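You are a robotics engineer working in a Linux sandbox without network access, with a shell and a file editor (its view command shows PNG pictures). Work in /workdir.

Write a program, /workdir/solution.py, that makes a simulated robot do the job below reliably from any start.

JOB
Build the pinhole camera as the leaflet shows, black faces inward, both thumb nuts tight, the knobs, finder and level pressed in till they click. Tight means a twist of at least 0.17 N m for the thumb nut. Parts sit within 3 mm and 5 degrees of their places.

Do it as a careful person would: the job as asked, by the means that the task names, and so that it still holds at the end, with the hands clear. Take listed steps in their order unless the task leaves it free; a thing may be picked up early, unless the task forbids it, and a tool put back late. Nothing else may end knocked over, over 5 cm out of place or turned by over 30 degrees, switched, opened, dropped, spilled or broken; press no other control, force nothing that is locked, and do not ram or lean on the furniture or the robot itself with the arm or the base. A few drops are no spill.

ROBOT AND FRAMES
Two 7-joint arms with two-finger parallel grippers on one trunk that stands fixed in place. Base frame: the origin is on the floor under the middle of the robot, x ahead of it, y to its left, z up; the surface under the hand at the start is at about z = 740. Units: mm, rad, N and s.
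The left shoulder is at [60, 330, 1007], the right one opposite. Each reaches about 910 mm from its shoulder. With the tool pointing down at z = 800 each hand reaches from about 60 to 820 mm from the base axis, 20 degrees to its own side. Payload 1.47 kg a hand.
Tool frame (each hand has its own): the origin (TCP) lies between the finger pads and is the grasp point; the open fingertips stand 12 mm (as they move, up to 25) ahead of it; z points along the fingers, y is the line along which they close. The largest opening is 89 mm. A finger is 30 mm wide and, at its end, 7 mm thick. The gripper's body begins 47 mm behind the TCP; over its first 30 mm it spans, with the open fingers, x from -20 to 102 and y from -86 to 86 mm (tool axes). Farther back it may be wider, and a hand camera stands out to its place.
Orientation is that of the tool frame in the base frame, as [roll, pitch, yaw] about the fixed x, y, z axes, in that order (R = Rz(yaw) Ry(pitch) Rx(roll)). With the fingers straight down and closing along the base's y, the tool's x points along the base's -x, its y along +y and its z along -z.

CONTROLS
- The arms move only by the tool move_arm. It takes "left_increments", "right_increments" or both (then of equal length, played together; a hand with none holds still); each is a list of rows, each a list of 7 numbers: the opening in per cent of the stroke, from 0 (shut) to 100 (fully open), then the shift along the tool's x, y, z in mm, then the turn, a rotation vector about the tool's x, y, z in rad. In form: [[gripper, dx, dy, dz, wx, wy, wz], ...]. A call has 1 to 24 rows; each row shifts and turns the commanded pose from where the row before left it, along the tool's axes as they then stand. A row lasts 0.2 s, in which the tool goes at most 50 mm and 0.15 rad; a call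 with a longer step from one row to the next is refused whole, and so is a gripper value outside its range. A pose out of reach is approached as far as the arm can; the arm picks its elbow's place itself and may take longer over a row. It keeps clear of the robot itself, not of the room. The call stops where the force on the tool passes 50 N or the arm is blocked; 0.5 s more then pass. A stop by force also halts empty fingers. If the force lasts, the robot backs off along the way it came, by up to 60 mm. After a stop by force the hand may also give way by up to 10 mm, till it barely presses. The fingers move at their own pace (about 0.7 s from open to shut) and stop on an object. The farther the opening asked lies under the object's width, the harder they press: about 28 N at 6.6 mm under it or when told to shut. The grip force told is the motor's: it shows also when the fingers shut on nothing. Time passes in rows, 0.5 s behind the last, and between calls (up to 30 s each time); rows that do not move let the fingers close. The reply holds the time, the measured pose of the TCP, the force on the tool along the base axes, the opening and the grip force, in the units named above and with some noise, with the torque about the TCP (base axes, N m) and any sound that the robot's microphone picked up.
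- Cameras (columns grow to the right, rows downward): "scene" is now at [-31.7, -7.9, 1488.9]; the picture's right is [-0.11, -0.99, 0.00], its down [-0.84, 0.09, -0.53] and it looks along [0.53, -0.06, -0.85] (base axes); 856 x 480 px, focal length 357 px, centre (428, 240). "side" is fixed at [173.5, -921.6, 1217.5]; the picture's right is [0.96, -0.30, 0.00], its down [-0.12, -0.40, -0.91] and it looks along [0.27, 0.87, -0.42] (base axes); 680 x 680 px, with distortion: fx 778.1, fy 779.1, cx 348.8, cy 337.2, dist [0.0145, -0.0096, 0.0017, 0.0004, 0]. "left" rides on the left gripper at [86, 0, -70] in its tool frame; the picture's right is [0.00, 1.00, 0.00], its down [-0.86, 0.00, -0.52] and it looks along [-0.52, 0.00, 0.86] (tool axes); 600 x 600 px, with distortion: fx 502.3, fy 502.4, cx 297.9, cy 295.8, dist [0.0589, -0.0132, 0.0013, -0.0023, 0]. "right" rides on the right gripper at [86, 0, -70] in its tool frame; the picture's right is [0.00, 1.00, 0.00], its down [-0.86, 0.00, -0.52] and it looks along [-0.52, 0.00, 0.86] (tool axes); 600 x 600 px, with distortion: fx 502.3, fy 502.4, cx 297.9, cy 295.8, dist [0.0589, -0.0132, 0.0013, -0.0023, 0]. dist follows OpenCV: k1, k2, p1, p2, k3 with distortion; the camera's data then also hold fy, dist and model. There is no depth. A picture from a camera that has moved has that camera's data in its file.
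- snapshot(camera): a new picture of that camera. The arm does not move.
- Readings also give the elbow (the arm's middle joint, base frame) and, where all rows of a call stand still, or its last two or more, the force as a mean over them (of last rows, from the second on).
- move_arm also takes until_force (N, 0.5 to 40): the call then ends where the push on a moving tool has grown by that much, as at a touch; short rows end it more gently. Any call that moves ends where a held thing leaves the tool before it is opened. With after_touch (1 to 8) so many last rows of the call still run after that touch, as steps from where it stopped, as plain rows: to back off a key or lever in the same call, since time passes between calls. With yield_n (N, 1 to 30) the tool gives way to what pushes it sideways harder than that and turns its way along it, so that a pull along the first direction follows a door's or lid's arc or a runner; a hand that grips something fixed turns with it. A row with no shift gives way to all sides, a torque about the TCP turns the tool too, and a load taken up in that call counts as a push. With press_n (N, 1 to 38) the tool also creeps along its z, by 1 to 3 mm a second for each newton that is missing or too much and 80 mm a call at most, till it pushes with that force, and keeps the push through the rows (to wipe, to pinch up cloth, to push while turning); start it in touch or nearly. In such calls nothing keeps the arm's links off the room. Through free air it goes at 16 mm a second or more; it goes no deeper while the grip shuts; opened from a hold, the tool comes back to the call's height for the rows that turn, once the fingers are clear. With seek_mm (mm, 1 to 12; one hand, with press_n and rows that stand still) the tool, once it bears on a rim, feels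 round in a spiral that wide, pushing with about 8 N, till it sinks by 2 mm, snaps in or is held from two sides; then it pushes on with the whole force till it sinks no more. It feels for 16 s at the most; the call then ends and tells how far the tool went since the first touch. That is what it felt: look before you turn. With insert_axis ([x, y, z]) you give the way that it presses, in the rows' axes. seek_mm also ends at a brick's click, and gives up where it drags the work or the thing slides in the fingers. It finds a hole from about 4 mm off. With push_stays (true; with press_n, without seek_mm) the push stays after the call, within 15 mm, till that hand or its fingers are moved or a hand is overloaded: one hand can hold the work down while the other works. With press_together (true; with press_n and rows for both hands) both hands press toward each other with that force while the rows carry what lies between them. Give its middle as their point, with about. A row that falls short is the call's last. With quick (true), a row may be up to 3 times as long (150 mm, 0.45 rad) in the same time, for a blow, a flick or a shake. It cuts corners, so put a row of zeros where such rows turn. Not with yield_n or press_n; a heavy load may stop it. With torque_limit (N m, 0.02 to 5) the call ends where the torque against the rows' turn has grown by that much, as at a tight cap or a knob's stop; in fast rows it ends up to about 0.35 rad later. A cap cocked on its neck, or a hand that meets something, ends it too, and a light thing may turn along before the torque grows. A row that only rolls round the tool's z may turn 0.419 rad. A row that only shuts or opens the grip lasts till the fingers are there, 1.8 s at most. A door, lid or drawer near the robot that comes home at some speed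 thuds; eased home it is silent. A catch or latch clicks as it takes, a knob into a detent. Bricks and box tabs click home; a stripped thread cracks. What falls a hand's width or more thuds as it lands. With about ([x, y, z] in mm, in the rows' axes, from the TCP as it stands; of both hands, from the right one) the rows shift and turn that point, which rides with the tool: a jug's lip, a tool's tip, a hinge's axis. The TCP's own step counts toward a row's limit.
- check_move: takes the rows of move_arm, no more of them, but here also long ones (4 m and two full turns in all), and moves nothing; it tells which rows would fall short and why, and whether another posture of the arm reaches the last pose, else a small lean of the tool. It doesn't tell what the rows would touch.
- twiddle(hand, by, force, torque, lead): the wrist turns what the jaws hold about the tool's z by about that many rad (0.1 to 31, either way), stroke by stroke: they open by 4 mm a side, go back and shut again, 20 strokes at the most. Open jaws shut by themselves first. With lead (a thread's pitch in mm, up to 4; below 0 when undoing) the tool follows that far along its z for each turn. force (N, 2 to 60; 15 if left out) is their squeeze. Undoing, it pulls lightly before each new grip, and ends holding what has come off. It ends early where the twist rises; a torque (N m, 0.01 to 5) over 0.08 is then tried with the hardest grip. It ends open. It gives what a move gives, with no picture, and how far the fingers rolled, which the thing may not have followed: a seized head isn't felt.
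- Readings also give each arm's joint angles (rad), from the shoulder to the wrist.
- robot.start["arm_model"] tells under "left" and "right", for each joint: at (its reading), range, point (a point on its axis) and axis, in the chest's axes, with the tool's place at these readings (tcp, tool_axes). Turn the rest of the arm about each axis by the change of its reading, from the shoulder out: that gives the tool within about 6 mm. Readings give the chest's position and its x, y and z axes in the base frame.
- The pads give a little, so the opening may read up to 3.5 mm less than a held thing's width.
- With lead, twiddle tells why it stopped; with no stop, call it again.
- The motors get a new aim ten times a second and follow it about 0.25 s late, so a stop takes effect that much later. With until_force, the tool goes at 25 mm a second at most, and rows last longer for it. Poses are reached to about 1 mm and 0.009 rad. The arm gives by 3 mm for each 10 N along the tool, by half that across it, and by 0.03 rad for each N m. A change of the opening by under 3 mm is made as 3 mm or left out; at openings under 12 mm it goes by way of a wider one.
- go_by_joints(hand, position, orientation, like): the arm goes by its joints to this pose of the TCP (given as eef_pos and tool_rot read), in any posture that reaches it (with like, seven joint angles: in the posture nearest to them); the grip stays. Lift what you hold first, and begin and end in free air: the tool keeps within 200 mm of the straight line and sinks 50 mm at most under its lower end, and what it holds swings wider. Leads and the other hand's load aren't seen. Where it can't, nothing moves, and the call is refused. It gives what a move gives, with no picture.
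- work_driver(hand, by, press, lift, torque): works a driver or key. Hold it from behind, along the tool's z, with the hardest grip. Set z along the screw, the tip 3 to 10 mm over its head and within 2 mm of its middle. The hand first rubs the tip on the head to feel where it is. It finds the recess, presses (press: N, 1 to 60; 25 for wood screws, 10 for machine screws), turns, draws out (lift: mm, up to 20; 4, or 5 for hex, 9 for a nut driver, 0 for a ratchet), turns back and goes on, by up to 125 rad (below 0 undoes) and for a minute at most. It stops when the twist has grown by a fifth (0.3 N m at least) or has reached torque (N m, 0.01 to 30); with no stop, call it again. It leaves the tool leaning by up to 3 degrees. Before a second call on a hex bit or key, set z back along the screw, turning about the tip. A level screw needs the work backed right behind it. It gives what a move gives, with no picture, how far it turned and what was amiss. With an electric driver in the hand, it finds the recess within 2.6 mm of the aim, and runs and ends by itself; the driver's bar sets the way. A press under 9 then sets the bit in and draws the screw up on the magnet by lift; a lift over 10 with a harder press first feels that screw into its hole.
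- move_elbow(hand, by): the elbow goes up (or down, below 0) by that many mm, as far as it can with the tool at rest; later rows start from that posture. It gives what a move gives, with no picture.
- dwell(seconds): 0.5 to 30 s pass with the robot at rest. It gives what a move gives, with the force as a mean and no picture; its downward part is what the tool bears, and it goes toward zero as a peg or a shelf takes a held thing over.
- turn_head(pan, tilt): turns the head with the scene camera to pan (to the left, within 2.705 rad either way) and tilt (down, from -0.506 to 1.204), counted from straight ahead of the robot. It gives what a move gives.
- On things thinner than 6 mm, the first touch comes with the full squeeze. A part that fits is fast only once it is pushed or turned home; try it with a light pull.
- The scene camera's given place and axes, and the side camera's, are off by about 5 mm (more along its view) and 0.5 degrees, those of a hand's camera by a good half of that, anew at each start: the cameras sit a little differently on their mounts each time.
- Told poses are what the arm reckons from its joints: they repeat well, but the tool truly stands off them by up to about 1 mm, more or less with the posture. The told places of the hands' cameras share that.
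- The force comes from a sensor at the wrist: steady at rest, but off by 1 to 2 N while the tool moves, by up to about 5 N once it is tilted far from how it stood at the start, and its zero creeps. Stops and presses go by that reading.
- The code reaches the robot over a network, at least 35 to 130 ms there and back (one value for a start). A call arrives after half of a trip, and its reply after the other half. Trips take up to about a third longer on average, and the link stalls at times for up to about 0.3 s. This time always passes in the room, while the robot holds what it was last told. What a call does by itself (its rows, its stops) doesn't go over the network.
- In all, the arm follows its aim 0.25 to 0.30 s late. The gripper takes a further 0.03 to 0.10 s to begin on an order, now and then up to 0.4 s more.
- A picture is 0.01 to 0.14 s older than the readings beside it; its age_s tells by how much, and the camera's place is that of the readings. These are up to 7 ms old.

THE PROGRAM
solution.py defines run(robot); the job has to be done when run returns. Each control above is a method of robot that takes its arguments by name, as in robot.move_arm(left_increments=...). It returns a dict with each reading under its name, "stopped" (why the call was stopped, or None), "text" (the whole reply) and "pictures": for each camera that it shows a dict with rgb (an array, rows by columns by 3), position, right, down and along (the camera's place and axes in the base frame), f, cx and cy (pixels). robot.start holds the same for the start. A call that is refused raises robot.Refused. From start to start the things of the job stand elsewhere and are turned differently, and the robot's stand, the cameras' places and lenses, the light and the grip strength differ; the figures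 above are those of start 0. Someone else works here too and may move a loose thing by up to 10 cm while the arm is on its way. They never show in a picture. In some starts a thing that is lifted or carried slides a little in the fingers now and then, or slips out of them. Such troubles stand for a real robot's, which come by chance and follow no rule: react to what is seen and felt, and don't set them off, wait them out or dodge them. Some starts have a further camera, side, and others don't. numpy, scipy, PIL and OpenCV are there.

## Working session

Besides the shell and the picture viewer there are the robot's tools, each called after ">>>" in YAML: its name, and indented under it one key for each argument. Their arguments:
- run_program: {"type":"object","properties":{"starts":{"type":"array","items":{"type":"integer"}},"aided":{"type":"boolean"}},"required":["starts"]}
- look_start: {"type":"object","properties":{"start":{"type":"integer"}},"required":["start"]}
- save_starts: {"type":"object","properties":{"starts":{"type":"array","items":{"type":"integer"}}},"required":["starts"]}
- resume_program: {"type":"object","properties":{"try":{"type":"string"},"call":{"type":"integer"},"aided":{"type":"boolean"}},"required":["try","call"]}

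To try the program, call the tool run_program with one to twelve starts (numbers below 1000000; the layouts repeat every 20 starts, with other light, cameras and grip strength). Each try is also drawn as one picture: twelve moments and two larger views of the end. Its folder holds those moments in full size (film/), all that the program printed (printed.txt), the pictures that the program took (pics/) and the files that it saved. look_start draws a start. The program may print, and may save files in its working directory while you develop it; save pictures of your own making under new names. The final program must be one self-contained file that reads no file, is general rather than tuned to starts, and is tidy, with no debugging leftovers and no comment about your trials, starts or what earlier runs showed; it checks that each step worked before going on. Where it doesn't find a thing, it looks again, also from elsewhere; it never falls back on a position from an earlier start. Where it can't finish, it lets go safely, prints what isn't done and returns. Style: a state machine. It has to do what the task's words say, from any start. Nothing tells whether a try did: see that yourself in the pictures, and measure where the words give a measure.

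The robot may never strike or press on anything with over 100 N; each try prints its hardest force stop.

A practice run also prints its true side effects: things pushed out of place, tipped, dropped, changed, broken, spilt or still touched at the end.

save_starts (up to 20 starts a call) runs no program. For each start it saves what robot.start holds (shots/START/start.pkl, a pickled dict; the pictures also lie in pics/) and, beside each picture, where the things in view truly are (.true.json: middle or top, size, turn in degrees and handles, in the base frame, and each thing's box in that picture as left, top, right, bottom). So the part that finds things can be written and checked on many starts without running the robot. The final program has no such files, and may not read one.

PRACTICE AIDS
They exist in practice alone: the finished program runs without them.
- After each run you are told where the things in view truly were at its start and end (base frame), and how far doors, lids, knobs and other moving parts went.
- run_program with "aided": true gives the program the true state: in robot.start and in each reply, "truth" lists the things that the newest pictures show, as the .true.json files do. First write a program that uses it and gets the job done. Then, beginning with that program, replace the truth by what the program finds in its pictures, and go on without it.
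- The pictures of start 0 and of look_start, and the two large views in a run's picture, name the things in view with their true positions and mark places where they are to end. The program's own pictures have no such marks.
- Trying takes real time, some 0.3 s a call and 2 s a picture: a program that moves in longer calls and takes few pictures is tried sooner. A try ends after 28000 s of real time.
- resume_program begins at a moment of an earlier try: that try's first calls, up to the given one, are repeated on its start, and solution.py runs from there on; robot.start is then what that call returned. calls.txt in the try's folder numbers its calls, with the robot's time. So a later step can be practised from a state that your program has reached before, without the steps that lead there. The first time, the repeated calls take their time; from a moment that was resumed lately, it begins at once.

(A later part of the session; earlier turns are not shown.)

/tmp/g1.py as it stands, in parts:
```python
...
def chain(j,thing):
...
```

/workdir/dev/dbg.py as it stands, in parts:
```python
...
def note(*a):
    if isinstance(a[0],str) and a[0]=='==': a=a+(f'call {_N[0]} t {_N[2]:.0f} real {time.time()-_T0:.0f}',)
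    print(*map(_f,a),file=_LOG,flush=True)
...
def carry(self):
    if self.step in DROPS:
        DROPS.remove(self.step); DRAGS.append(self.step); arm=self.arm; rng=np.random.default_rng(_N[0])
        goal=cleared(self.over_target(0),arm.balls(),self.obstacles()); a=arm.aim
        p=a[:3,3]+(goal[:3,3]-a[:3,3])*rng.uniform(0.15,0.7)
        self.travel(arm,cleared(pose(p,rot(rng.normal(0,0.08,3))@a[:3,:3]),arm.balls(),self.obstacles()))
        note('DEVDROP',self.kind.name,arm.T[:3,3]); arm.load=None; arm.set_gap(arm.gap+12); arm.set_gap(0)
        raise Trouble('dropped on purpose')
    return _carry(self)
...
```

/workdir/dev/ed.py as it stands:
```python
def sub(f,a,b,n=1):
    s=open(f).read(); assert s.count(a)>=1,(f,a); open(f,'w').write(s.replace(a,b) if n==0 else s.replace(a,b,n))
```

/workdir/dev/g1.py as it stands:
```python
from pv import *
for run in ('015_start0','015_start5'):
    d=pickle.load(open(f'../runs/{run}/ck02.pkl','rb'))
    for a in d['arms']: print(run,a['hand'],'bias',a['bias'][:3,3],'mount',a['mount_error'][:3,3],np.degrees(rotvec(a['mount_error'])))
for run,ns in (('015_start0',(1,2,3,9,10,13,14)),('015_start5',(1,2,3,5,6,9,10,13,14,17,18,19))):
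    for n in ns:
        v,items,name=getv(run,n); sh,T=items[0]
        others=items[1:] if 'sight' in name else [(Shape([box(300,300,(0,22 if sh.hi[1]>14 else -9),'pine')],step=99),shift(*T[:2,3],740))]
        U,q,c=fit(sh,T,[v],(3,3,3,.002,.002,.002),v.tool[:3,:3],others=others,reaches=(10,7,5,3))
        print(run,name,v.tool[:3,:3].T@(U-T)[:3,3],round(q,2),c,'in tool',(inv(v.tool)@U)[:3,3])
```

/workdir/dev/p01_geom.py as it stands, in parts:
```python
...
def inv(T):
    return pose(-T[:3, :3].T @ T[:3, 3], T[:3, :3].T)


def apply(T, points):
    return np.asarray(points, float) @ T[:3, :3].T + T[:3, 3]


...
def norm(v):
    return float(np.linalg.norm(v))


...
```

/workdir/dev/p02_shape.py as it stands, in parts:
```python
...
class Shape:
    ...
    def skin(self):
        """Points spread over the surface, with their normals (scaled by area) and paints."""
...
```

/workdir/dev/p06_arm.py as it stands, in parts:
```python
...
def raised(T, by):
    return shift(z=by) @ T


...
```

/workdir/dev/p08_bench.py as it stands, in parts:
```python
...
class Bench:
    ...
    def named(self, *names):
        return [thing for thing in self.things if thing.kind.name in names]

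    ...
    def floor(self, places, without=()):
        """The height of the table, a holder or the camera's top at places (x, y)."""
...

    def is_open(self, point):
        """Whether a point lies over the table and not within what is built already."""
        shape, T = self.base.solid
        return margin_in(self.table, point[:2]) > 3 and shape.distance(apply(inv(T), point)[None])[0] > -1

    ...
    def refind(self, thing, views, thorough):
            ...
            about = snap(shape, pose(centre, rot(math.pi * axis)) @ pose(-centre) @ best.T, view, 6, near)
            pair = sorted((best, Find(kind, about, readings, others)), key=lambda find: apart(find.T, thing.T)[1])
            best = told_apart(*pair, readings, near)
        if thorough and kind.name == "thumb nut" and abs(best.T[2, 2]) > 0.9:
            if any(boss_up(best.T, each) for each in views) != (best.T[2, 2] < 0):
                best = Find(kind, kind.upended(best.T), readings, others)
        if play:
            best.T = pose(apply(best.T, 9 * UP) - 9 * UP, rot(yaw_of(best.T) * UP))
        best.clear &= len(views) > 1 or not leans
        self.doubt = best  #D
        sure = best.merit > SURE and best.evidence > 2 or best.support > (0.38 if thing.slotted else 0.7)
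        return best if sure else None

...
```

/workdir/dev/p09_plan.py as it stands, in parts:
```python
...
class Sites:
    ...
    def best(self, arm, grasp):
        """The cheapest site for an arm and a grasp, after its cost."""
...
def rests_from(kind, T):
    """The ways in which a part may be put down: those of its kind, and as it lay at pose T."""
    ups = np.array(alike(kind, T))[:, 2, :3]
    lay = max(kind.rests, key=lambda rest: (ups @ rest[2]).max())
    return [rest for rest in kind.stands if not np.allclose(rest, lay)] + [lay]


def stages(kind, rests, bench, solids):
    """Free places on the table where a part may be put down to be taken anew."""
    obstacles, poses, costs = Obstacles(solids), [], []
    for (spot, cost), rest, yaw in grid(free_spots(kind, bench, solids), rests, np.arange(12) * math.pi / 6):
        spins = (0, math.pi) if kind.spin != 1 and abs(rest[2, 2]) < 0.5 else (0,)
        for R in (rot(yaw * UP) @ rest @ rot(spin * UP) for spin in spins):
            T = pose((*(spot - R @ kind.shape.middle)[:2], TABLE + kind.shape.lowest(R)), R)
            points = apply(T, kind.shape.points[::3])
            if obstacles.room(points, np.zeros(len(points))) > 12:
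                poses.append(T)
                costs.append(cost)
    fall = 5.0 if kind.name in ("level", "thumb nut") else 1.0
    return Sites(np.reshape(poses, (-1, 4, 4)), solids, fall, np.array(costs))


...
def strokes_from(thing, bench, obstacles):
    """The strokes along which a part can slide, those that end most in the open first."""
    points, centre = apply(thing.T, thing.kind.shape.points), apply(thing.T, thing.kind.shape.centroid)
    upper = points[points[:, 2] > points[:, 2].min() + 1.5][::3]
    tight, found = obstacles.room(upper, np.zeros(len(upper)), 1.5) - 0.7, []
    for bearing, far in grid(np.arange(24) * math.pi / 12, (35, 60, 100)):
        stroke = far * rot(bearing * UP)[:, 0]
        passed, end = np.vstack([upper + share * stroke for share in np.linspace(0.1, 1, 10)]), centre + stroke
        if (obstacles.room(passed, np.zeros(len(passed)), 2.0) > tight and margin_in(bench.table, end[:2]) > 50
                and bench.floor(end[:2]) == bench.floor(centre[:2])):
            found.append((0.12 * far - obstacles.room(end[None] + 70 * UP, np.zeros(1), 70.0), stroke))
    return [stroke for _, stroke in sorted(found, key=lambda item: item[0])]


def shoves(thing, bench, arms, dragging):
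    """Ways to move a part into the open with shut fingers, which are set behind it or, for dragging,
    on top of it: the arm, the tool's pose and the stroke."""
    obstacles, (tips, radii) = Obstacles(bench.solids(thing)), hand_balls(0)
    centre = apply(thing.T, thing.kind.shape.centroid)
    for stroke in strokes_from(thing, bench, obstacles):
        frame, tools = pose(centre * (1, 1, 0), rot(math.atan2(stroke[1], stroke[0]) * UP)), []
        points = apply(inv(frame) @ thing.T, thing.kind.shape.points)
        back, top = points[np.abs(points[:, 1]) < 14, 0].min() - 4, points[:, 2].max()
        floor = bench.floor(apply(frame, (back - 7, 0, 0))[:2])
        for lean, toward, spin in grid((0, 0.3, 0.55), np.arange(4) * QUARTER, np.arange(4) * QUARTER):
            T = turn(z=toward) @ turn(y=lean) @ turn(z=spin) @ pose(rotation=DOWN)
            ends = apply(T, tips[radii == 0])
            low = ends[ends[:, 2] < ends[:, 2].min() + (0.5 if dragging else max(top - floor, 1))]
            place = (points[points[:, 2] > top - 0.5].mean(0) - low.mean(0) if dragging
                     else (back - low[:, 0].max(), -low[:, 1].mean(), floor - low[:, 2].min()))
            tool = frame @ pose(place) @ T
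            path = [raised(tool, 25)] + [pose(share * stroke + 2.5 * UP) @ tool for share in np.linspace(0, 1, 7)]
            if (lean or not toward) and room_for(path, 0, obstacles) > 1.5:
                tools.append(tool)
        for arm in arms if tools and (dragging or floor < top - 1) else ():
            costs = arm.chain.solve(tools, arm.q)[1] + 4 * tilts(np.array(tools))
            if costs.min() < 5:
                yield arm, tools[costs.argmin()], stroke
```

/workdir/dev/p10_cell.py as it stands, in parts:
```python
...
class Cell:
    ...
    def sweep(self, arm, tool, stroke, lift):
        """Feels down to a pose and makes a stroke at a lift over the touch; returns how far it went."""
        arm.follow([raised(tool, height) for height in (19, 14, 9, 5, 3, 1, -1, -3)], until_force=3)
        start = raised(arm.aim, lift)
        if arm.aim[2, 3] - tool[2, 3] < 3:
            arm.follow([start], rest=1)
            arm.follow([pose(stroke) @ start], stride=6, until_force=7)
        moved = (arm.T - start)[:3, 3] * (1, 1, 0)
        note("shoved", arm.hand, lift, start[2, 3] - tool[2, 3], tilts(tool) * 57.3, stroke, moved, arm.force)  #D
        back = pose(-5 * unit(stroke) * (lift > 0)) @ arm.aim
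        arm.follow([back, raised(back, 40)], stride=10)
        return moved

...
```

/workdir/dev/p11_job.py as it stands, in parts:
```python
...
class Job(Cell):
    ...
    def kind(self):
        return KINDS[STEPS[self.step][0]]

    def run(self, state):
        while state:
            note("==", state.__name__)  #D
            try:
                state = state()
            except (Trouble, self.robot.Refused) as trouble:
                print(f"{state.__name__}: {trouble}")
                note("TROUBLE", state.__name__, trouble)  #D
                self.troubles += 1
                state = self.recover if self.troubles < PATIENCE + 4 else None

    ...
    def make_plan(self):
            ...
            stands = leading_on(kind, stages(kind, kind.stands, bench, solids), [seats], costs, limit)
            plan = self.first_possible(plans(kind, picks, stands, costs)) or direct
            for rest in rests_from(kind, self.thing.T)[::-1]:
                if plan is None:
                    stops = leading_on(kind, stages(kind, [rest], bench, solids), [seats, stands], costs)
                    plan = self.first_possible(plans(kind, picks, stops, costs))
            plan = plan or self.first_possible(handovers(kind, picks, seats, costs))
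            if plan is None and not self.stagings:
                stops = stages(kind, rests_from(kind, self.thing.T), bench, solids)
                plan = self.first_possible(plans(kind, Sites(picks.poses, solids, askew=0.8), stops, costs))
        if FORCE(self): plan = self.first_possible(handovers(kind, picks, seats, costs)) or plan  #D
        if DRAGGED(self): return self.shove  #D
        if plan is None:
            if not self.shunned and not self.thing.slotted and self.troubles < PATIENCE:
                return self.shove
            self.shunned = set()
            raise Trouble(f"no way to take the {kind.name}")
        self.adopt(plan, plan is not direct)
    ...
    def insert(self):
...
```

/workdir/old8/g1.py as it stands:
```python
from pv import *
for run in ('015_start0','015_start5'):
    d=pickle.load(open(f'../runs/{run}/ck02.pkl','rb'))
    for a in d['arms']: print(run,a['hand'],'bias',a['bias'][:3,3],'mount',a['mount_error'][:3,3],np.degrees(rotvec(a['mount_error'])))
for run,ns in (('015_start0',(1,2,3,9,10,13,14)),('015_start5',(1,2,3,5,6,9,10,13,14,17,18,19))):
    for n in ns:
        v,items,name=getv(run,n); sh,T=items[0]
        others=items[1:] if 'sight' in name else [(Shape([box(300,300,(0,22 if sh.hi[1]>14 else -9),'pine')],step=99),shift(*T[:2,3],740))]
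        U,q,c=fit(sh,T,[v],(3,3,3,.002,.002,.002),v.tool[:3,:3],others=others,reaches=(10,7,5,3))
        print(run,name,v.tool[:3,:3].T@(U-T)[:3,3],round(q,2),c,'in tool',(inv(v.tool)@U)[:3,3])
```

```bash
cd /workdir/dev; cat p03_parts.py | sed -n 1,226p
```

```text
# ---------------------------------------------------------------- the kit
# A part's frame is that of the finished camera: x to the right as seen from the front, y to the
# back, z up from the part's seat.

DECK, WALL, POST = 14.0, 70.0, 101.0
LID = DECK + WALL + 8.0
QUARTER = math.pi / 2
BOTH = (-1, 1)


def hole(x, y, z, diameter, axis=2, paint="black"):
    return (np.array([x, y, z], float), diameter, axis, paint)


def base_shape():
    solids = [box(179.1, 79.0, (0, DECK), "walnut"), box(139.4, 43.2, (DECK, DECK + 0.1), "black"),
              box(60.2, (-39.8, -39.5), (2, DECK - 2), "white")]
    pins = ((80, 13, 9.5, 3.4), (80, -13, 9.5, 3.4), (53, 0, 10, 3), (31, -15.2, 14, 2.5),
            (31, 2, 14, 2.5), (31, 16, 30, 2.6))
    for k in BOTH:
        solids += [cyl(d, (DECK, DECK + h), "brass", (k * x, y)) for x, y, h, d in pins]
        solids.append(cyl(5.5, (DECK, POST - 0.5), "steel", (k * 80, 0)))
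    return Shape(solids)


def tray_shape():
    solids = [box(249.9, 209.8, (0, 18), "pine")] + [box((k * 62, k * 70), (40, 95), (18, 28), "pine") for k in BOTH]
    solids += [cyl(2.6, (18, 36), "brass", (x, -75)) for x in (35, 95)]
    return Shape(solids, [hole(x, -10, 18, d) for x, d in ((-95, 6), (-35, 6), (30, 9.4), (95, 6))], step=4)


def roller_shape():
    ends = [hole(0, 0, z, d, paint=paint) for z in (0, 64) for d, paint in ((10.5, "white"), (4.7, "black"))]
    return Shape([cyl(10.5, (0, 64), "steel")], ends, step=1.5)


def block_shape():
    solids = [box((-10, 5), 65.8, (0, WALL), "walnut"), box((5, 10), 43, (0, WALL), "walnut"),
              box((10, 10.1), 42, (2, WALL - 1), "black")]
    solids += [box((5, 10), (k * 28.5, k * 32.9), (0, WALL), "walnut") for k in BOTH]
    holes = [hole(0, 0, WALL, 7), hole(0, 0, 0, 7)] + [hole(0, k * 13, 0, 6) for k in BOTH]
    return Shape(solids, holes, step=2.0)


def panel_shape(front):
    """A side panel, lined with black on its +y face; the front one has rails on both faces."""
    solids = [box(148.6, 5.8, (0, 69.7), "pine"), box(138, (2.9, 3.0), (2, 68.7), "black")]
    if not front:
        return Shape(solids, [hole(0, y, 35, 17, 1, "red") for y in (-2.9, 3.0)], step=2.0)
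    for k, (way, paint) in itertools.product(BOTH, ((-1, "brass"), (1, "black"))):
        solids += [box((k * 15.5, k * 18.9), (way * 2.9, way * 7), (0, 66), paint),
                   box((k * 12, k * 18.9), (way * 7, way * 9), (0, 66), paint)]
    return Shape(solids, [hole(0, y, 35, 17.8, 1, "steel") for y in (-2.9, 3.0)], step=2.0)


def top_shape():
    holes = [hole(k * 80, 0, z, 7) for k in BOTH for z in (0, 8)]
    holes += [hole(k * 53, 0, z, 5.3) for k in BOTH for z in (0, 8)] + [hole(27.5, 0, 8, 5.3)]
    corners = [(4.55 * a, 4.55 * b, 8) for a, b in ((-1, -1), (1, -1), (1, 1), (-1, 1))]
    return Shape([box(180, 55.8, (0, 8), "walnut"), box(139, 43, (-0.05, 0), "black")], holes,
                 list(zip(corners, corners[1:] + corners[:1])), step=2.0)


def finder_shape():
    solids = [box(27.6, 18, (0, 4.5), "green"), box(27.6, 18, (23, 25.6), "green"),
              box(7.8, 7.8, (-6.5, 0), "steel")]
    solids += [box((k * 9.4, k * 13.8), 18, (4.5, 23), "green") for k in BOTH]
    return Shape(solids, step=1.2)


def tube(layers, bore):
    """Coaxial cylinders (diameter, top, paint), one on the other, with a bore through them."""
    bottoms = [0] + [top for _, top, _ in layers]
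    return Shape([cyl(d, (z, top), paint) for z, (d, top, paint) in zip(bottoms, layers)],
                 [hole(0, 0, 0, bore), hole(0, 0, bottoms[-1], bore)], step=1.5)


class Jaw:
    """A way to pinch a part along one of its axes, over width, on faces that are rectangles
    (u0, u1, v0, v1), with the fingers aimed at one of the points aims (u, v). u and v are the other
    two axes in their order; frame has them for its x and z. A pinch along z starts at bottom."""

    def __init__(self, axis, width, faces, aims, cost=0.0, bottom=0.0):
        self.axis, self.width, self.faces, self.aims, self.cost = axis, width, faces, aims, cost
        u, v = np.delete(np.eye(3), axis, 0)
        self.frame = pose(UP * (bottom + width / 2) * (axis == 2), np.column_stack([u, cross(v, u), v]))


class Kind:
    """A sort of thing.

    tints: the paints that show where it is. rests: how it can lie, as turns from upright; the
    first few (usual) are the likely ones, and stands are those in which it may be put down.
    spin: its likeness under turns about z (1, 2 or 0 for round). entry: heights over its seat
    where it meets something to go on or into; hosts names such parts. fall: how far over its
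    seat it may be let go.
    """

    def __init__(self, name, shape, tints, rests=((0, 0, 0),), spin=1, ends_alike=False,
                 jaws=(), entry=(), fall=0.0, usual=1, stands=((0, 0, 0),), hosts=()):
        self.name, self.shape, self.spin, self.jaws = name, shape, spin, jaws
        self.tints = [PAINT[t] for t in tints.split()]
        self.rests, self.usual = [rot(r) for r in rests], usual
        self.stands, self.hosts = [rot(r) for r in stands], hosts
        self.ends_alike, self.entry, self.fall = ends_alike, entry, fall

    def likenesses(self):
        """The poses in which it looks as it does at rest."""
        count = self.spin or 24
        spins = [turn(z=2 * math.pi * i / count) for i in range(count)]
        return spins + [self.upended(S) for S in spins if self.ends_alike]

    def upended(self, T):
        """A pose turned end for end."""
        return T @ shift(z=self.shape.hi[2]) @ turn(y=math.pi)


UPRIGHT, OVER = (0, 0, 0), (math.pi, 0, 0)
BACK, FACE = (-QUARTER, 0, 0), (QUARTER, 0, 0)
LEFT, RIGHT = (0, -QUARTER, 0), (0, QUARTER, 0)


def grid(*ranges):
    return list(itertools.product(*ranges))


def rod_jaw(width, height):
    return Jaw(1, width, [(-1, 1, 0, height)], grid((-7, 0), (height, height - 9, height / 2)))


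def slab_jaws(axis, thickness, width, height):
    """Across a slab's faces at its top, or across its narrow sides."""
    aims = [(0, height), (0, height - 10), (0, height / 2), (0, 12)]
    return (Jaw(axis, thickness, [(-width / 2, width / 2, 0, height)], aims[:2]),
            Jaw(1 - axis, width, [(-thickness / 2, thickness / 2, 0, height)], aims, 1.5))


def end_jaw(bottom, top, side):
    """From end to end, for a part that lies too close to something to be taken by its sides."""
    return Jaw(2, top - bottom, [(-side, side, -side, side)], grid((0, -5, 5), (0,)), 1.5, bottom)


RAILS = Jaw(0, 37.8, [(-9, -3, 0, 66), (3, 9, 0, 66)], grid((-15, -14, 14, 15), (44, 54)), 1.0)
KINDS = {kind.name: kind for kind in (
    Kind("rack", Shape([box(279.7, 209.7, (0, 22), "pine"), cyl(3, (22, 40), "brass", (95, -75))], step=4), "pine"),
    Kind("tray", tray_shape(), "pine"),
    Kind("leaflet", Shape([box(423.8, (0, 2), (0, 303), "print")], step=8), "white", [(-math.radians(30), 0, 0)]),
    Kind("base", base_shape(), "walnut black"),
    Kind("roller", roller_shape(), "white", (UPRIGHT, RIGHT), 0, True,
         [rod_jaw(10.5, 64), end_jaw(0, 64, 4)], (30,), 6),
    Kind("baffle", Shape([box(7.9, 28.8, (0, 68.5), "black")], step=1.5), "black",
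         (UPRIGHT, RIGHT, BACK), 2, False, (*slab_jaws(0, 8, 29, 68.5), end_jaw(0, 68.5, 4)), (14,), 6),
    Kind("film roll", tube([(24.7, 1.5, "black"), (24.4, 23.5, "red"), (24.4, 41.5, "white"),
                            (24.4, 63.5, "red"), (24.7, 65, "steel")], 6.3),
         "red", (UPRIGHT, RIGHT), 0, True, [rod_jaw(25, 65), end_jaw(0, 65, 8)], (10,), 3),
    Kind("spool", tube([(25, 1.3, "white"), (12, 63.5, "white"), (25, 64.8, "white")], 6),
         "white", (UPRIGHT, RIGHT), 0, True,
         [Jaw(1, 25, [(-1, 1, 52, 65)], [(0, 65)]), Jaw(1, 12, [(-1, 1, 2, 63)], [(0, 36)], 1.0),
          end_jaw(0, 64.8, 8)], (10,), 3),
    Kind("end block", block_shape(), "walnut", (UPRIGHT, LEFT, RIGHT, BACK, FACE), 1, False,
         (Jaw(1, 66, [(-10, 10, 0, 70)], [(0, 70), (0, 58), (0, 35), (0, 12)]),
          Jaw(0, 20, [(-21, 21, 0, 70)], [(0, 70), (0, 35), (-33, 35), (33, 35)], 1.0), end_jaw(0, 70, 10)),
         (POST - DECK, 9.5), 2),
    Kind("front panel", panel_shape(True), "pine black", (UPRIGHT, BACK, FACE), 1, False,
         (Jaw(1, 18, [(-19, -12, 0, 66), (12, 19, 0, 66)], [(0, 70)]), RAILS), (WALL,), 2, usual=3,
         hosts=("end block",)),
    Kind("window panel", panel_shape(False), "pine black", (UPRIGHT, BACK, FACE), 1, False,
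         (Jaw(1, 6, [(-74, 74, 0, 70)], [(0, 70)]),
          Jaw(2, 70, [(-74, 74, -3, 3)], grid((-56, -44, 44, 56), (0,)), 1.5)),
         (WALL,), 2, stands=(), hosts=("end block",)),
    Kind("pinhole plate", Shape([box(29.9, 2.4, (0, 68.7), "brass")], step=1.5), "brass",
         (UPRIGHT, BACK, RIGHT), 2, False, slab_jaws(1, 2.5, 30, 68.7), (66,), 18, stands=(BACK,),
         hosts=("front panel",)),
    Kind("top plate", top_shape(), "walnut", (UPRIGHT, OVER), 1, False,
         [Jaw(1, 56, [(-90, 90, 0, 8)], grid((0, -25, 25, -50, 50), (8, 5)))], (POST - DECK - WALL,), 8),
    Kind("thumb nut", Shape([cyl(25, (3.3, 14), "brass"), cyl(14, (0, 3.3), "brass")],
                            [hole(0, 0, 14, 7), hole(0, 0, 0, 7)], step=1.2), "brass",
         (UPRIGHT, (0, 0.85, 0), RIGHT, OVER), 0, False,
         [Jaw(1, 25, [(-1, 1, 3.3, 14)], grid((-4, -2, 0, 3, 6), (2, 5, 8, 11, 14))), end_jaw(0, 14, 5)],
         (POST - LID,), 0, stands=(UPRIGHT, RIGHT)),
    Kind("knob", Shape([cyl(24.4, (3, 15.8), "grey"), cyl(13.8, (0, 3), "grey"),
                        cyl(3.8, (-15, 0), "steel")], [hole(0, 0, 15.8, 23.1, paint="grey")], step=1.2), "grey",
         (RIGHT, OVER, (0, 1.05, 0)), 0, False,
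         [Jaw(1, 24.4, [(-1, 1, 3, 15.8)], grid((-4, -2, 0, 3), (4, 7, 10, 13, 16))),
          Jaw(1, 4, [(-1, 1, -15, 0)], grid((-2, 0, 2), (-19, -16, -13, -11, -9, -7))), end_jaw(-15, 15.8, 2.5)],
         (15,), 4, 3, stands=(RIGHT,), hosts=("top plate",)),
    Kind("level", Shape([cyl(18.8, (0, 11.8), "steel"), cyl(4.4, (-6.3, 0), "steel")],
                        [hole(0, 0, 12.6, d, paint="lime") for d in (15.8, 7.7)], step=1.2), "lime",
         (UPRIGHT, RIGHT, OVER, (0, 0.66, 0)), 0, False,
         [Jaw(1, 19, [(-1, 1, 0, 12)], grid((-4, -2, 0, 3, 6), (0, 3, 6, 9, 12, 14))), end_jaw(-6.5, 12, 2.5)],
         (6.5,), 1, stands=((0, 0.66, 0), RIGHT), hosts=("top plate",)),
    Kind("finder", finder_shape(), "green", (BACK, UPRIGHT, RIGHT, OVER, (0, 0.487, 0)), 2, False,
         (Jaw(0, 28, [(-9, 9, 0, 25.7)], grid((-9, -6, -3, 0), (13, 17, 21, 25.7))),
          Jaw(1, 18, [(-13.5, 13.5, 0, 25.7)], grid((-8, -4, 0), (13, 19, 25.7))), end_jaw(-6.7, 25.6, 4)), (7,), 2,
         stands=(BACK,), hosts=("top plate",)),
    Kind("shutter", Shape([box(29.6, 3.25, (0, 83.6), "blue"), box(29.6, 7.8, (83.6, 96), "blue")],
                          step=1.5), "blue", (UPRIGHT, BACK, RIGHT), 2, False,
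         (Jaw(1, 8, [(-15, 15, 84, 96)], [(0, 96)]),
          Jaw(0, 30, [(-1.5, 1.5, 0, 84), (-4, 4, 84, 96)], [(0, 96), (0, 48)] + grid((-8, -7, 7, 8), (90, 96)), 1.5)),
         (66,), 6, stands=(BACK,), hosts=("front panel",)),
)}

PROP = Kind("prop", Shape([box(440, (0, 240), (0, 3), "print"), box(440, (100, 240), (3, 160), "print")], step=50), "")

# Where the kit's holders keep their parts, in the holder's frame.
SLOTS = {
    "rack": [("baffle", shift(x, -75, 4) @ turn(z=QUARTER)) for x in (-95, -15)]
    + [("spool", shift(95, -75, 22)), ("front panel", shift(-50, 5, 4)),
       ("window panel", shift(-50, 80, 4)), ("pinhole plate", shift(95, 5, 4)),
       ("shutter", shift(95, 80, 4))],
    "tray": [("roller", shift(x, -75, 18)) for x in (35, 95)] + [("top plate", shift(0, 67.3, 28))],
}

# The leaflet's steps in their order: each part with its seat in the base's frame.
STEPS = (
    [("roller", shift(k * 31, 16, DECK)) for k in BOTH]
    + [("baffle", shift(k * 31, -6.6, DECK)) for k in BOTH]
    + [("film roll", shift(-53, 0, DECK)), ("spool", shift(53, 0, DECK)),
       ("end block", shift(-80, 0, DECK)), ("end block", shift(80, 0, DECK) @ turn(z=math.pi)),
       ("front panel", shift(0, -25, DECK)), ("window panel", shift(0, 25, DECK) @ turn(z=math.pi)),
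       ("pinhole plate", shift(0, -20, DECK)), ("top plate", shift(0, 0, DECK + WALL))]
    + [("thumb nut", shift(k * 80, 0, LID)) for k in BOTH]
    + [("knob", shift(k * 53, 0, LID)) for k in BOTH]
    + [("level", shift(27.5, 0, LID)), ("finder", shift(0, 0, LID)), ("shutter", shift(0, -30, DECK))])
```

```bash
cd /workdir/dev; export OMP_NUM_THREADS=1; python pv.py 040_start115 53 54 57 58 59 60 040_start116 52 53 54 62 63 64 040_start118 138 145 146 196; cat pv.py
```

```text
# usage: pv.py rundir n1 n2 ... [-s scale] [-raw]: overlay montage of saved views -> ../v/a.png
from lib0 import *
import sys,glob
def getv(run,n):
    p=glob.glob(f'{D}/../runs/{run}/v{int(n):03d}_*.pkl')[0]
    d,items=pickle.load(open(p,'rb')); v=View.__new__(View); v.__dict__.update(d); v.rgb=cv2.imdecode(d['rgb'],1)[...,::-1].copy()
    if d['gap']: v.blinds=[(finger_shape(round(d['gap'])),v.tool)]
    return v,[(Shape(*a),T) for a,T in items],os.path.basename(p)[:-4]
if __name__=='__main__':
    a=sys.argv[1:]; raw='-raw' in a; full='-full' in a; a=[x for x in a if x[0]!='-']; ims=[]; run=None
    for x in a:
        if 'start' in x: run=x; continue
        v,items,name=getv(run,x); sh,T=items[0]; c=apply(T,sh.middle); u=np.clip(v.project(c),60,540); r=int(max(60,min(300,1.35*sh.radius*502/norm(c-v.eye))))
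        if full: u=np.array([300,300]); r=300
        x0,y0=[int(np.clip(q-r,0,600-2*r)) for q in u]; S=480 if len(a)<=7 else 360
        im=overlay(v,[] if raw else items,(x0,y0,x0+2*r,y0+2*r),S/(2*r)); cv2.putText(im,run[-7:]+' '+name,(2,12),0,.45,(255,255,0)); ims.append(im)
    mont(ims,min(len(ims),3 if len(ims)<=6 else 4),'../v/a.png')
```

View /workdir/v/a.png

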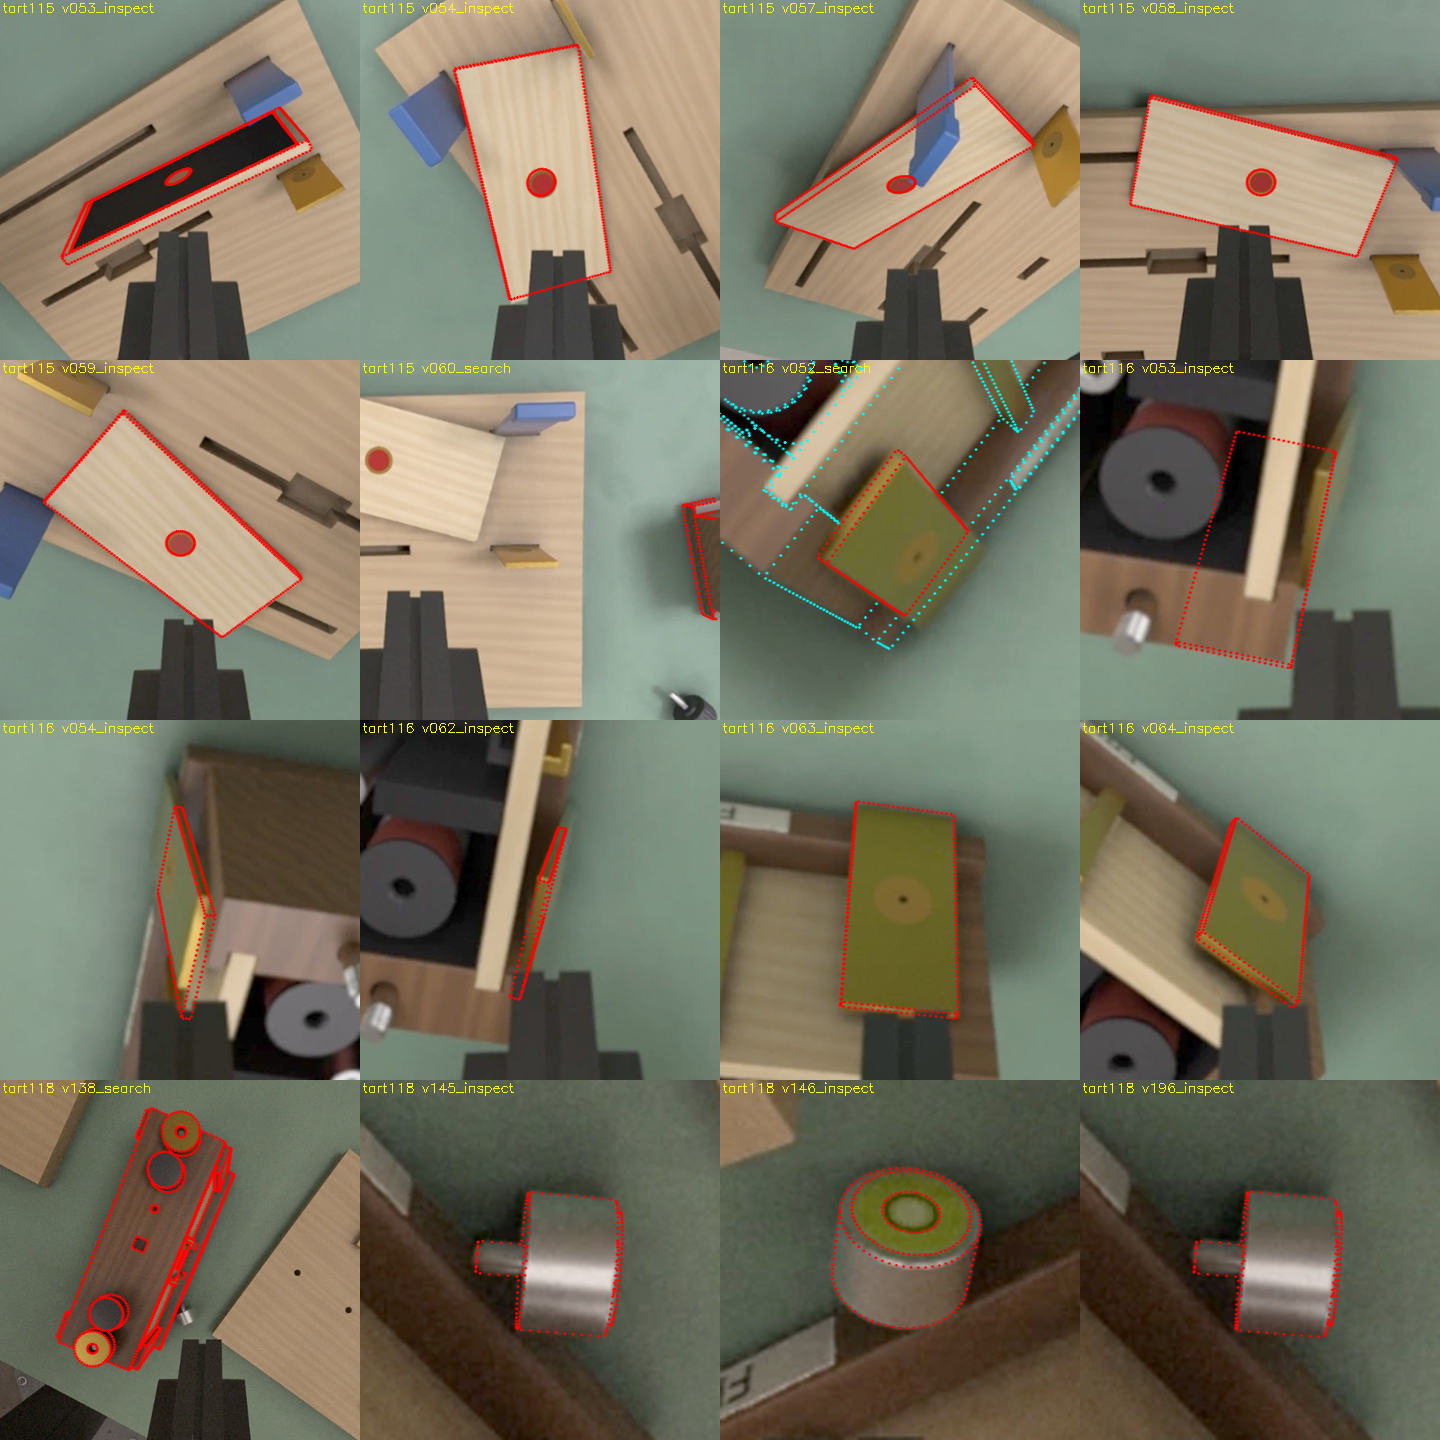

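```bash
cd /workdir/dev; export OMP_NUM_THREADS=1; cp -r /workdir/dev/p*.py /tmp/ 2>/dev/null; mkdir -p old11; cp p*.py dbg.py old11/; rm /tmp/p0*.py /tmp/p1*.py /tmp/pv.py; cat /tmp/g1.py; cat /tmp/s7.py | head -30; cat off.py | head -70
```

```text
import sys; sys.path.insert(0,'/tmp')
from f1 import *
def chain(j,thing):
    out=''; j.thing=thing; j.stagings=0; j.shunned=set(); j.within_reach=lambda p:True; j.troubles=1; b=j.bench
    for it in range(8):
        t=time.time()
        try: nxt=j.make_plan()
        except Trouble: return out+' NOWAY(%.0fs)'%(time.time()-t)
        if nxt==j.shove:
            t1=time.time(); arms=sorted(j.arms,key=lambda arm:-arm.side*thing.middle[1]); j.troubles+=1; dr,s=next(((d,s) for d in ((True,False) if j.troubles%2 else (False,True)) for s in shoves(thing,b,arms,d)),(0,None))
            if s is None: return out+' NOSHOVE(%.0f+%.0fs)'%(t1-t,time.time()-t1)
            arm,tool,stroke=s; out+=' %s(%s %d deg %s %.0f+%.0fs)'%('drag' if dr else 'shove',arm.hand[0],tilts(tool)*57.3,stroke[:2].round(),t1-t,time.time()-t1)
            j.last=(tool,stroke,thing.T.copy()); thing.T=pose(0.92*stroke)@thing.T; continue
        p=j.plan; hand=p.then
        out+=' %s%s%.1f/%d-%d'%('H' if hand else 'S'*j.staging,p.arm.hand[0],p.cost,tilts(p.pick.tool)*57.3+.5,tilts(p.place.tool)*57.3+.5)+('(%.0fs)'%(time.time()-t) if time.time()-t>6 else '')
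        if hand: out+='>%.1f/%d-%d'%(hand.cost,tilts(hand.pick.tool)*57.3+.5,tilts(hand.place.tool)*57.3+.5)
        if not j.staging or hand: return out
        thing.T=p.place.part; thing.slotted=False; j.stagings+=1
    return out+' ...'
if __name__=='__main__':
  for run,step,n in (('038_start103',10,57),('038_start105',16,160)):
    j=ck(run,step); b=j.bench; v,items=gv(run,n); T=items[0][1]
    th=min(b.named(j.kind.name),key=lambda t:norm(t.T[:3,3]-T[:3,3])); th.T=T; th.slotted=False; th.sure=True
    print(run,th.middle,T[2,:3],chain(j,th),flush=True)
    if hasattr(j,'last'):
        tool,stroke,T0=j.last
        im=overlay(v,[(j.kind.shape,T0),(j.kind.shape,pose(stroke)@T0),(hand_shape(0),tool)],(0,0,600,600),1.0); ims.append(im)
  mont(ims,2,'/workdir/v/a.png')
import sys; sys.path.insert(0,'/workdir/dev')
from off import *
import glob
def gv(run,n):
    d,items=pickle.load(open(glob.glob(f'/workdir/runs/{run}/v{n:03d}_*')[0],'rb')); d.pop('_tones',0)
    v=View.__new__(View); v.__dict__.update(d); v.rgb=cv2.imdecode(d['rgb'],1)[...,::-1].copy(); v.blinds=[(finger_shape(round(d['gap'])),v.tool)]
    return v,items
def case(run,step,ns,T0=None,plan=True):
    print('=====',run,step); j=ck(run,step); j.within_reach=lambda p:True; b=j.bench
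    vs=[gv(run,n) for n in ns]; T=vs[0][1][0][1]
    th=min(b.named(j.kind.name),key=lambda t:norm(t.T[:3,3]-T[:3,3])); th.T=T if T0 is None else T0(T); th.slotted=False; j.thing=th
    for k in range(len(vs)):
        f=b.refind(th,[v for v,_ in vs[:k+1]],True); f=b.doubt; print('found',f.middle,f.T[2,:3],f.merit,f.support)
    th.T=f.T; t=time.time()
    try: j.make_plan(); print('place',j.plan.place.part[:3,3],j.plan.place.part[2,:3])
    except Trouble as e: print('TROUBLE',e)
    print('t',time.time()-t); return j
if __name__=='__main__':
    case('024_start41',11,(66,67)); case('024_start40',11,(63,64)); case('024_start50',11,(61,)); case('024_start44',3,(25,))
    for r in ('024_start48','024_start49'):
        n=int(sorted(glob.glob(f'/workdir/runs/{r}/v*inspect*'))[-1].split('/v')[-1][:3]); case(r,8,(n,))
# offline access to a checkpoint:  from off import *; job=ck('013_start3',2)
import os,sys
QUIET="-q" in sys.argv; sys.argv=[a for a in sys.argv if a!="-q"]; os.chdir('/tmp'); sys.path.insert(0,'/workdir/dev')
os.system('python /workdir/dev/build.py >/dev/null') if '-b' in sys.argv else None
exec(compile(open('/workdir/solution.py').read(),'/workdir/solution.py','exec'))
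np.set_printoptions(precision=2,suppress=True,linewidth=160)
def note(*a): QUIET or print(*map(_f,a))
class _R:
    start=None; Refused=KeyError
    def check_move(self,**k): return {}
def ck(run,step):
    j=restore(_R(),f'/workdir/runs/{run}/ck{step:02d}.pkl'); j.step=step; return j
def checkpoint(j): pass
```

```bash
cd /workdir/dev; export OMP_NUM_THREADS=1; cat > /tmp/h1.py <<'E'
import sys; sys.path.insert(0,'/tmp')
from g1 import *
C={'a':('040_start115',9,59),'b':('040_start116',10,64),'c':('040_start118',16,197),'d':('040_start115',9,57)}
def prep(c):
    run,step,n=C[c]
    j=ck(run,step); b=j.bench; v,items=gv(run,n); T=items[0][1]
    th=min(b.named(j.kind.name),key=lambda t:norm(t.T[:3,3]-T[:3,3])); th.T=T; th.slotted=False; th.sure=True
    return j,th
if __name__=='__main__':
  for c in sys.argv[1]:
    j,th=prep(c)
    print(c,th.middle,th.T[2,:3],chain(j,th),flush=True)
E
(python /tmp/h1.py ad -q > /tmp/o1 2>&1 &) ; python /tmp/h1.py bc -q; sleep 20; cat /tmp/o1
```

```text
b [500.12 -51.29 773.73] [-0.    0.14 -0.99]  NOSHOVE(7+0s)
c [ 433.52 -122.55  749.48] [-1. -0. -0.]  drag(r 31 deg [-30. -52.] 55+4s) Sl12.0/15-37(13s) l4.6/38-0
a [554.59 243.66 763.52] [-0.01 -1.    0.01]  shove(l 0 deg [30. 17.] 3+0s) drag(l 0 deg [ 9. 34.] 3+0s) shove(l 0 deg [ 0. 35.] 3+0s) Hl9.1/30-47>9.1/44-0
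d [555.83 223.13 773.92] [-0.   -0.95  0.3 ]  shove(l 0 deg [ 9. 34.] 3+0s) drag(l 0 deg [30. 17.] 3+0s) shove(l 17 deg [-17.  30.] 3+0s) drag(l 0 deg [18. 30.] 3+0s) Hl10.8/34-47>10.8/44-0
```

```bash
cd /workdir/dev; export OMP_NUM_THREADS=1; cat > /tmp/e.py <<'E'
from ed import sub
sub('p09_plan.py','''        points = apply(inv(frame) @ thing.T, thing.kind.shape.points)
''','''        points = apply(inv(frame) @ thing.T, np.vstack([thing.kind.shape.points, thing.kind.shape.skin[0]]))
''')
sub('p09_plan.py','''    points, centre = apply(thing.T, thing.kind.shape.points), apply(thing.T, thing.kind.shape.centroid)
    upper = points[points[:, 2] > points[:, 2].min() + 1.5][::3]
''','''    points, centre = apply(thing.T, thing.kind.shape.skin[0]), apply(thing.T, thing.kind.shape.centroid)
    upper = points[points[:, 2] > points[:, 2].min() + 1.5][::3]
''')
sub('p09_plan.py','''def stages(kind, rests, bench, solids):
    """Free places on the table where a part may be put down to be taken anew."""''','''def stages(kind, rests, bench, solids, fall=1.0):
    """Free places on the table where a part may be put down, or let go so high over, to be taken anew."""''')
sub('p09_plan.py','''    fall = 5.0 if kind.name in ("level", "thumb nut") else 1.0
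''','''    fall = max(fall, 5.0 * (kind.name in ("level", "thumb nut")))
''')
sub('p11_job.py','''                stops = stages(kind, rests_from(kind, self.thing.T), bench, solids)
''','''                stops = stages(kind, rests_from(kind, self.thing.T), bench, solids, 14.0)
''')
sub('p11_job.py','''except (Trouble, self.robot.Refused) as trouble:''','''except (Trouble, self.robot.Refused, ValueError, IndexError) as trouble:''')
sub('p11_job.py','''                note("TROUBLE", state.__name__, trouble)  #D
''','''                note("TROUBLE", state.__name__, trouble, "" if isinstance(trouble, Trouble) else traceback.format_exc())  #D
''')
sub('p10_cell.py','''stride=6, until_force=7)''','''stride=6, until_force=7 if lift > 0 else 12)''')
sub('dbg.py','''DROPS.remove(self.step); DRAGS.append(self.step);''','''DROPS.remove(self.step);''')
sub('p08_bench.py','''        best.clear &= len(views) > 1 or not leans
''','''        elif best.leans:
            best.T = self.lifted(shape, best.T)
        best.clear &= len(views) > 1 or not leans
''')
sub('p08_bench.py','''    def is_open(self, point):''','''    def lifted(self, shape, T):
        """A pose that lies a little within the table or a holder, raised out of it."""
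        points = apply(T, shape.points)
        sunk = self.floor(points[:, :2]) - points[:, 2]
        return raised(T, sunk[sunk < 3].max(initial=0.0))

    def is_open(self, point):''')
E
python /tmp/e.py 2>&1 || PYTHONPATH=. python /tmp/e.py; python build.py; grep -n "skin" p02_shape.py; sed -n 1,130p p02_shape.py | grep -n "def \|points" 
```

```text
Traceback (most recent call last):
  File "/tmp/e.py", line 1, in <module>
    from ed import sub
ModuleNotFoundError: No module named 'ed'
3096 lines
85:    def skin(self):
98:        return np.average(self.skin[0], 0, np.linalg.norm(self.skin[1], axis=1))
8:def box(x, y, z, paint):
14:def cyl(diameter, z, paint, at=(0.0, 0.0)):
19:def segment(a, b, step):
26:def circle(centre, radius, step, axis=2):
36:    """A union of boxes and cylinders, with sample points on the edges that a camera sees.
42:    def __init__(self, solids, discs=(), lines=(), step=2.5):
59:        self.points = np.vstack([e[0] for e in edges])
62:    def _solid_edges(self):
77:    def _real(self, P, D, n1, n2, paint):
85:    def skin(self):
97:    def centroid(self):
100:    def _faces(self, step):
101:        def cells(lo, hi):
123:    def placed(self, T):
```

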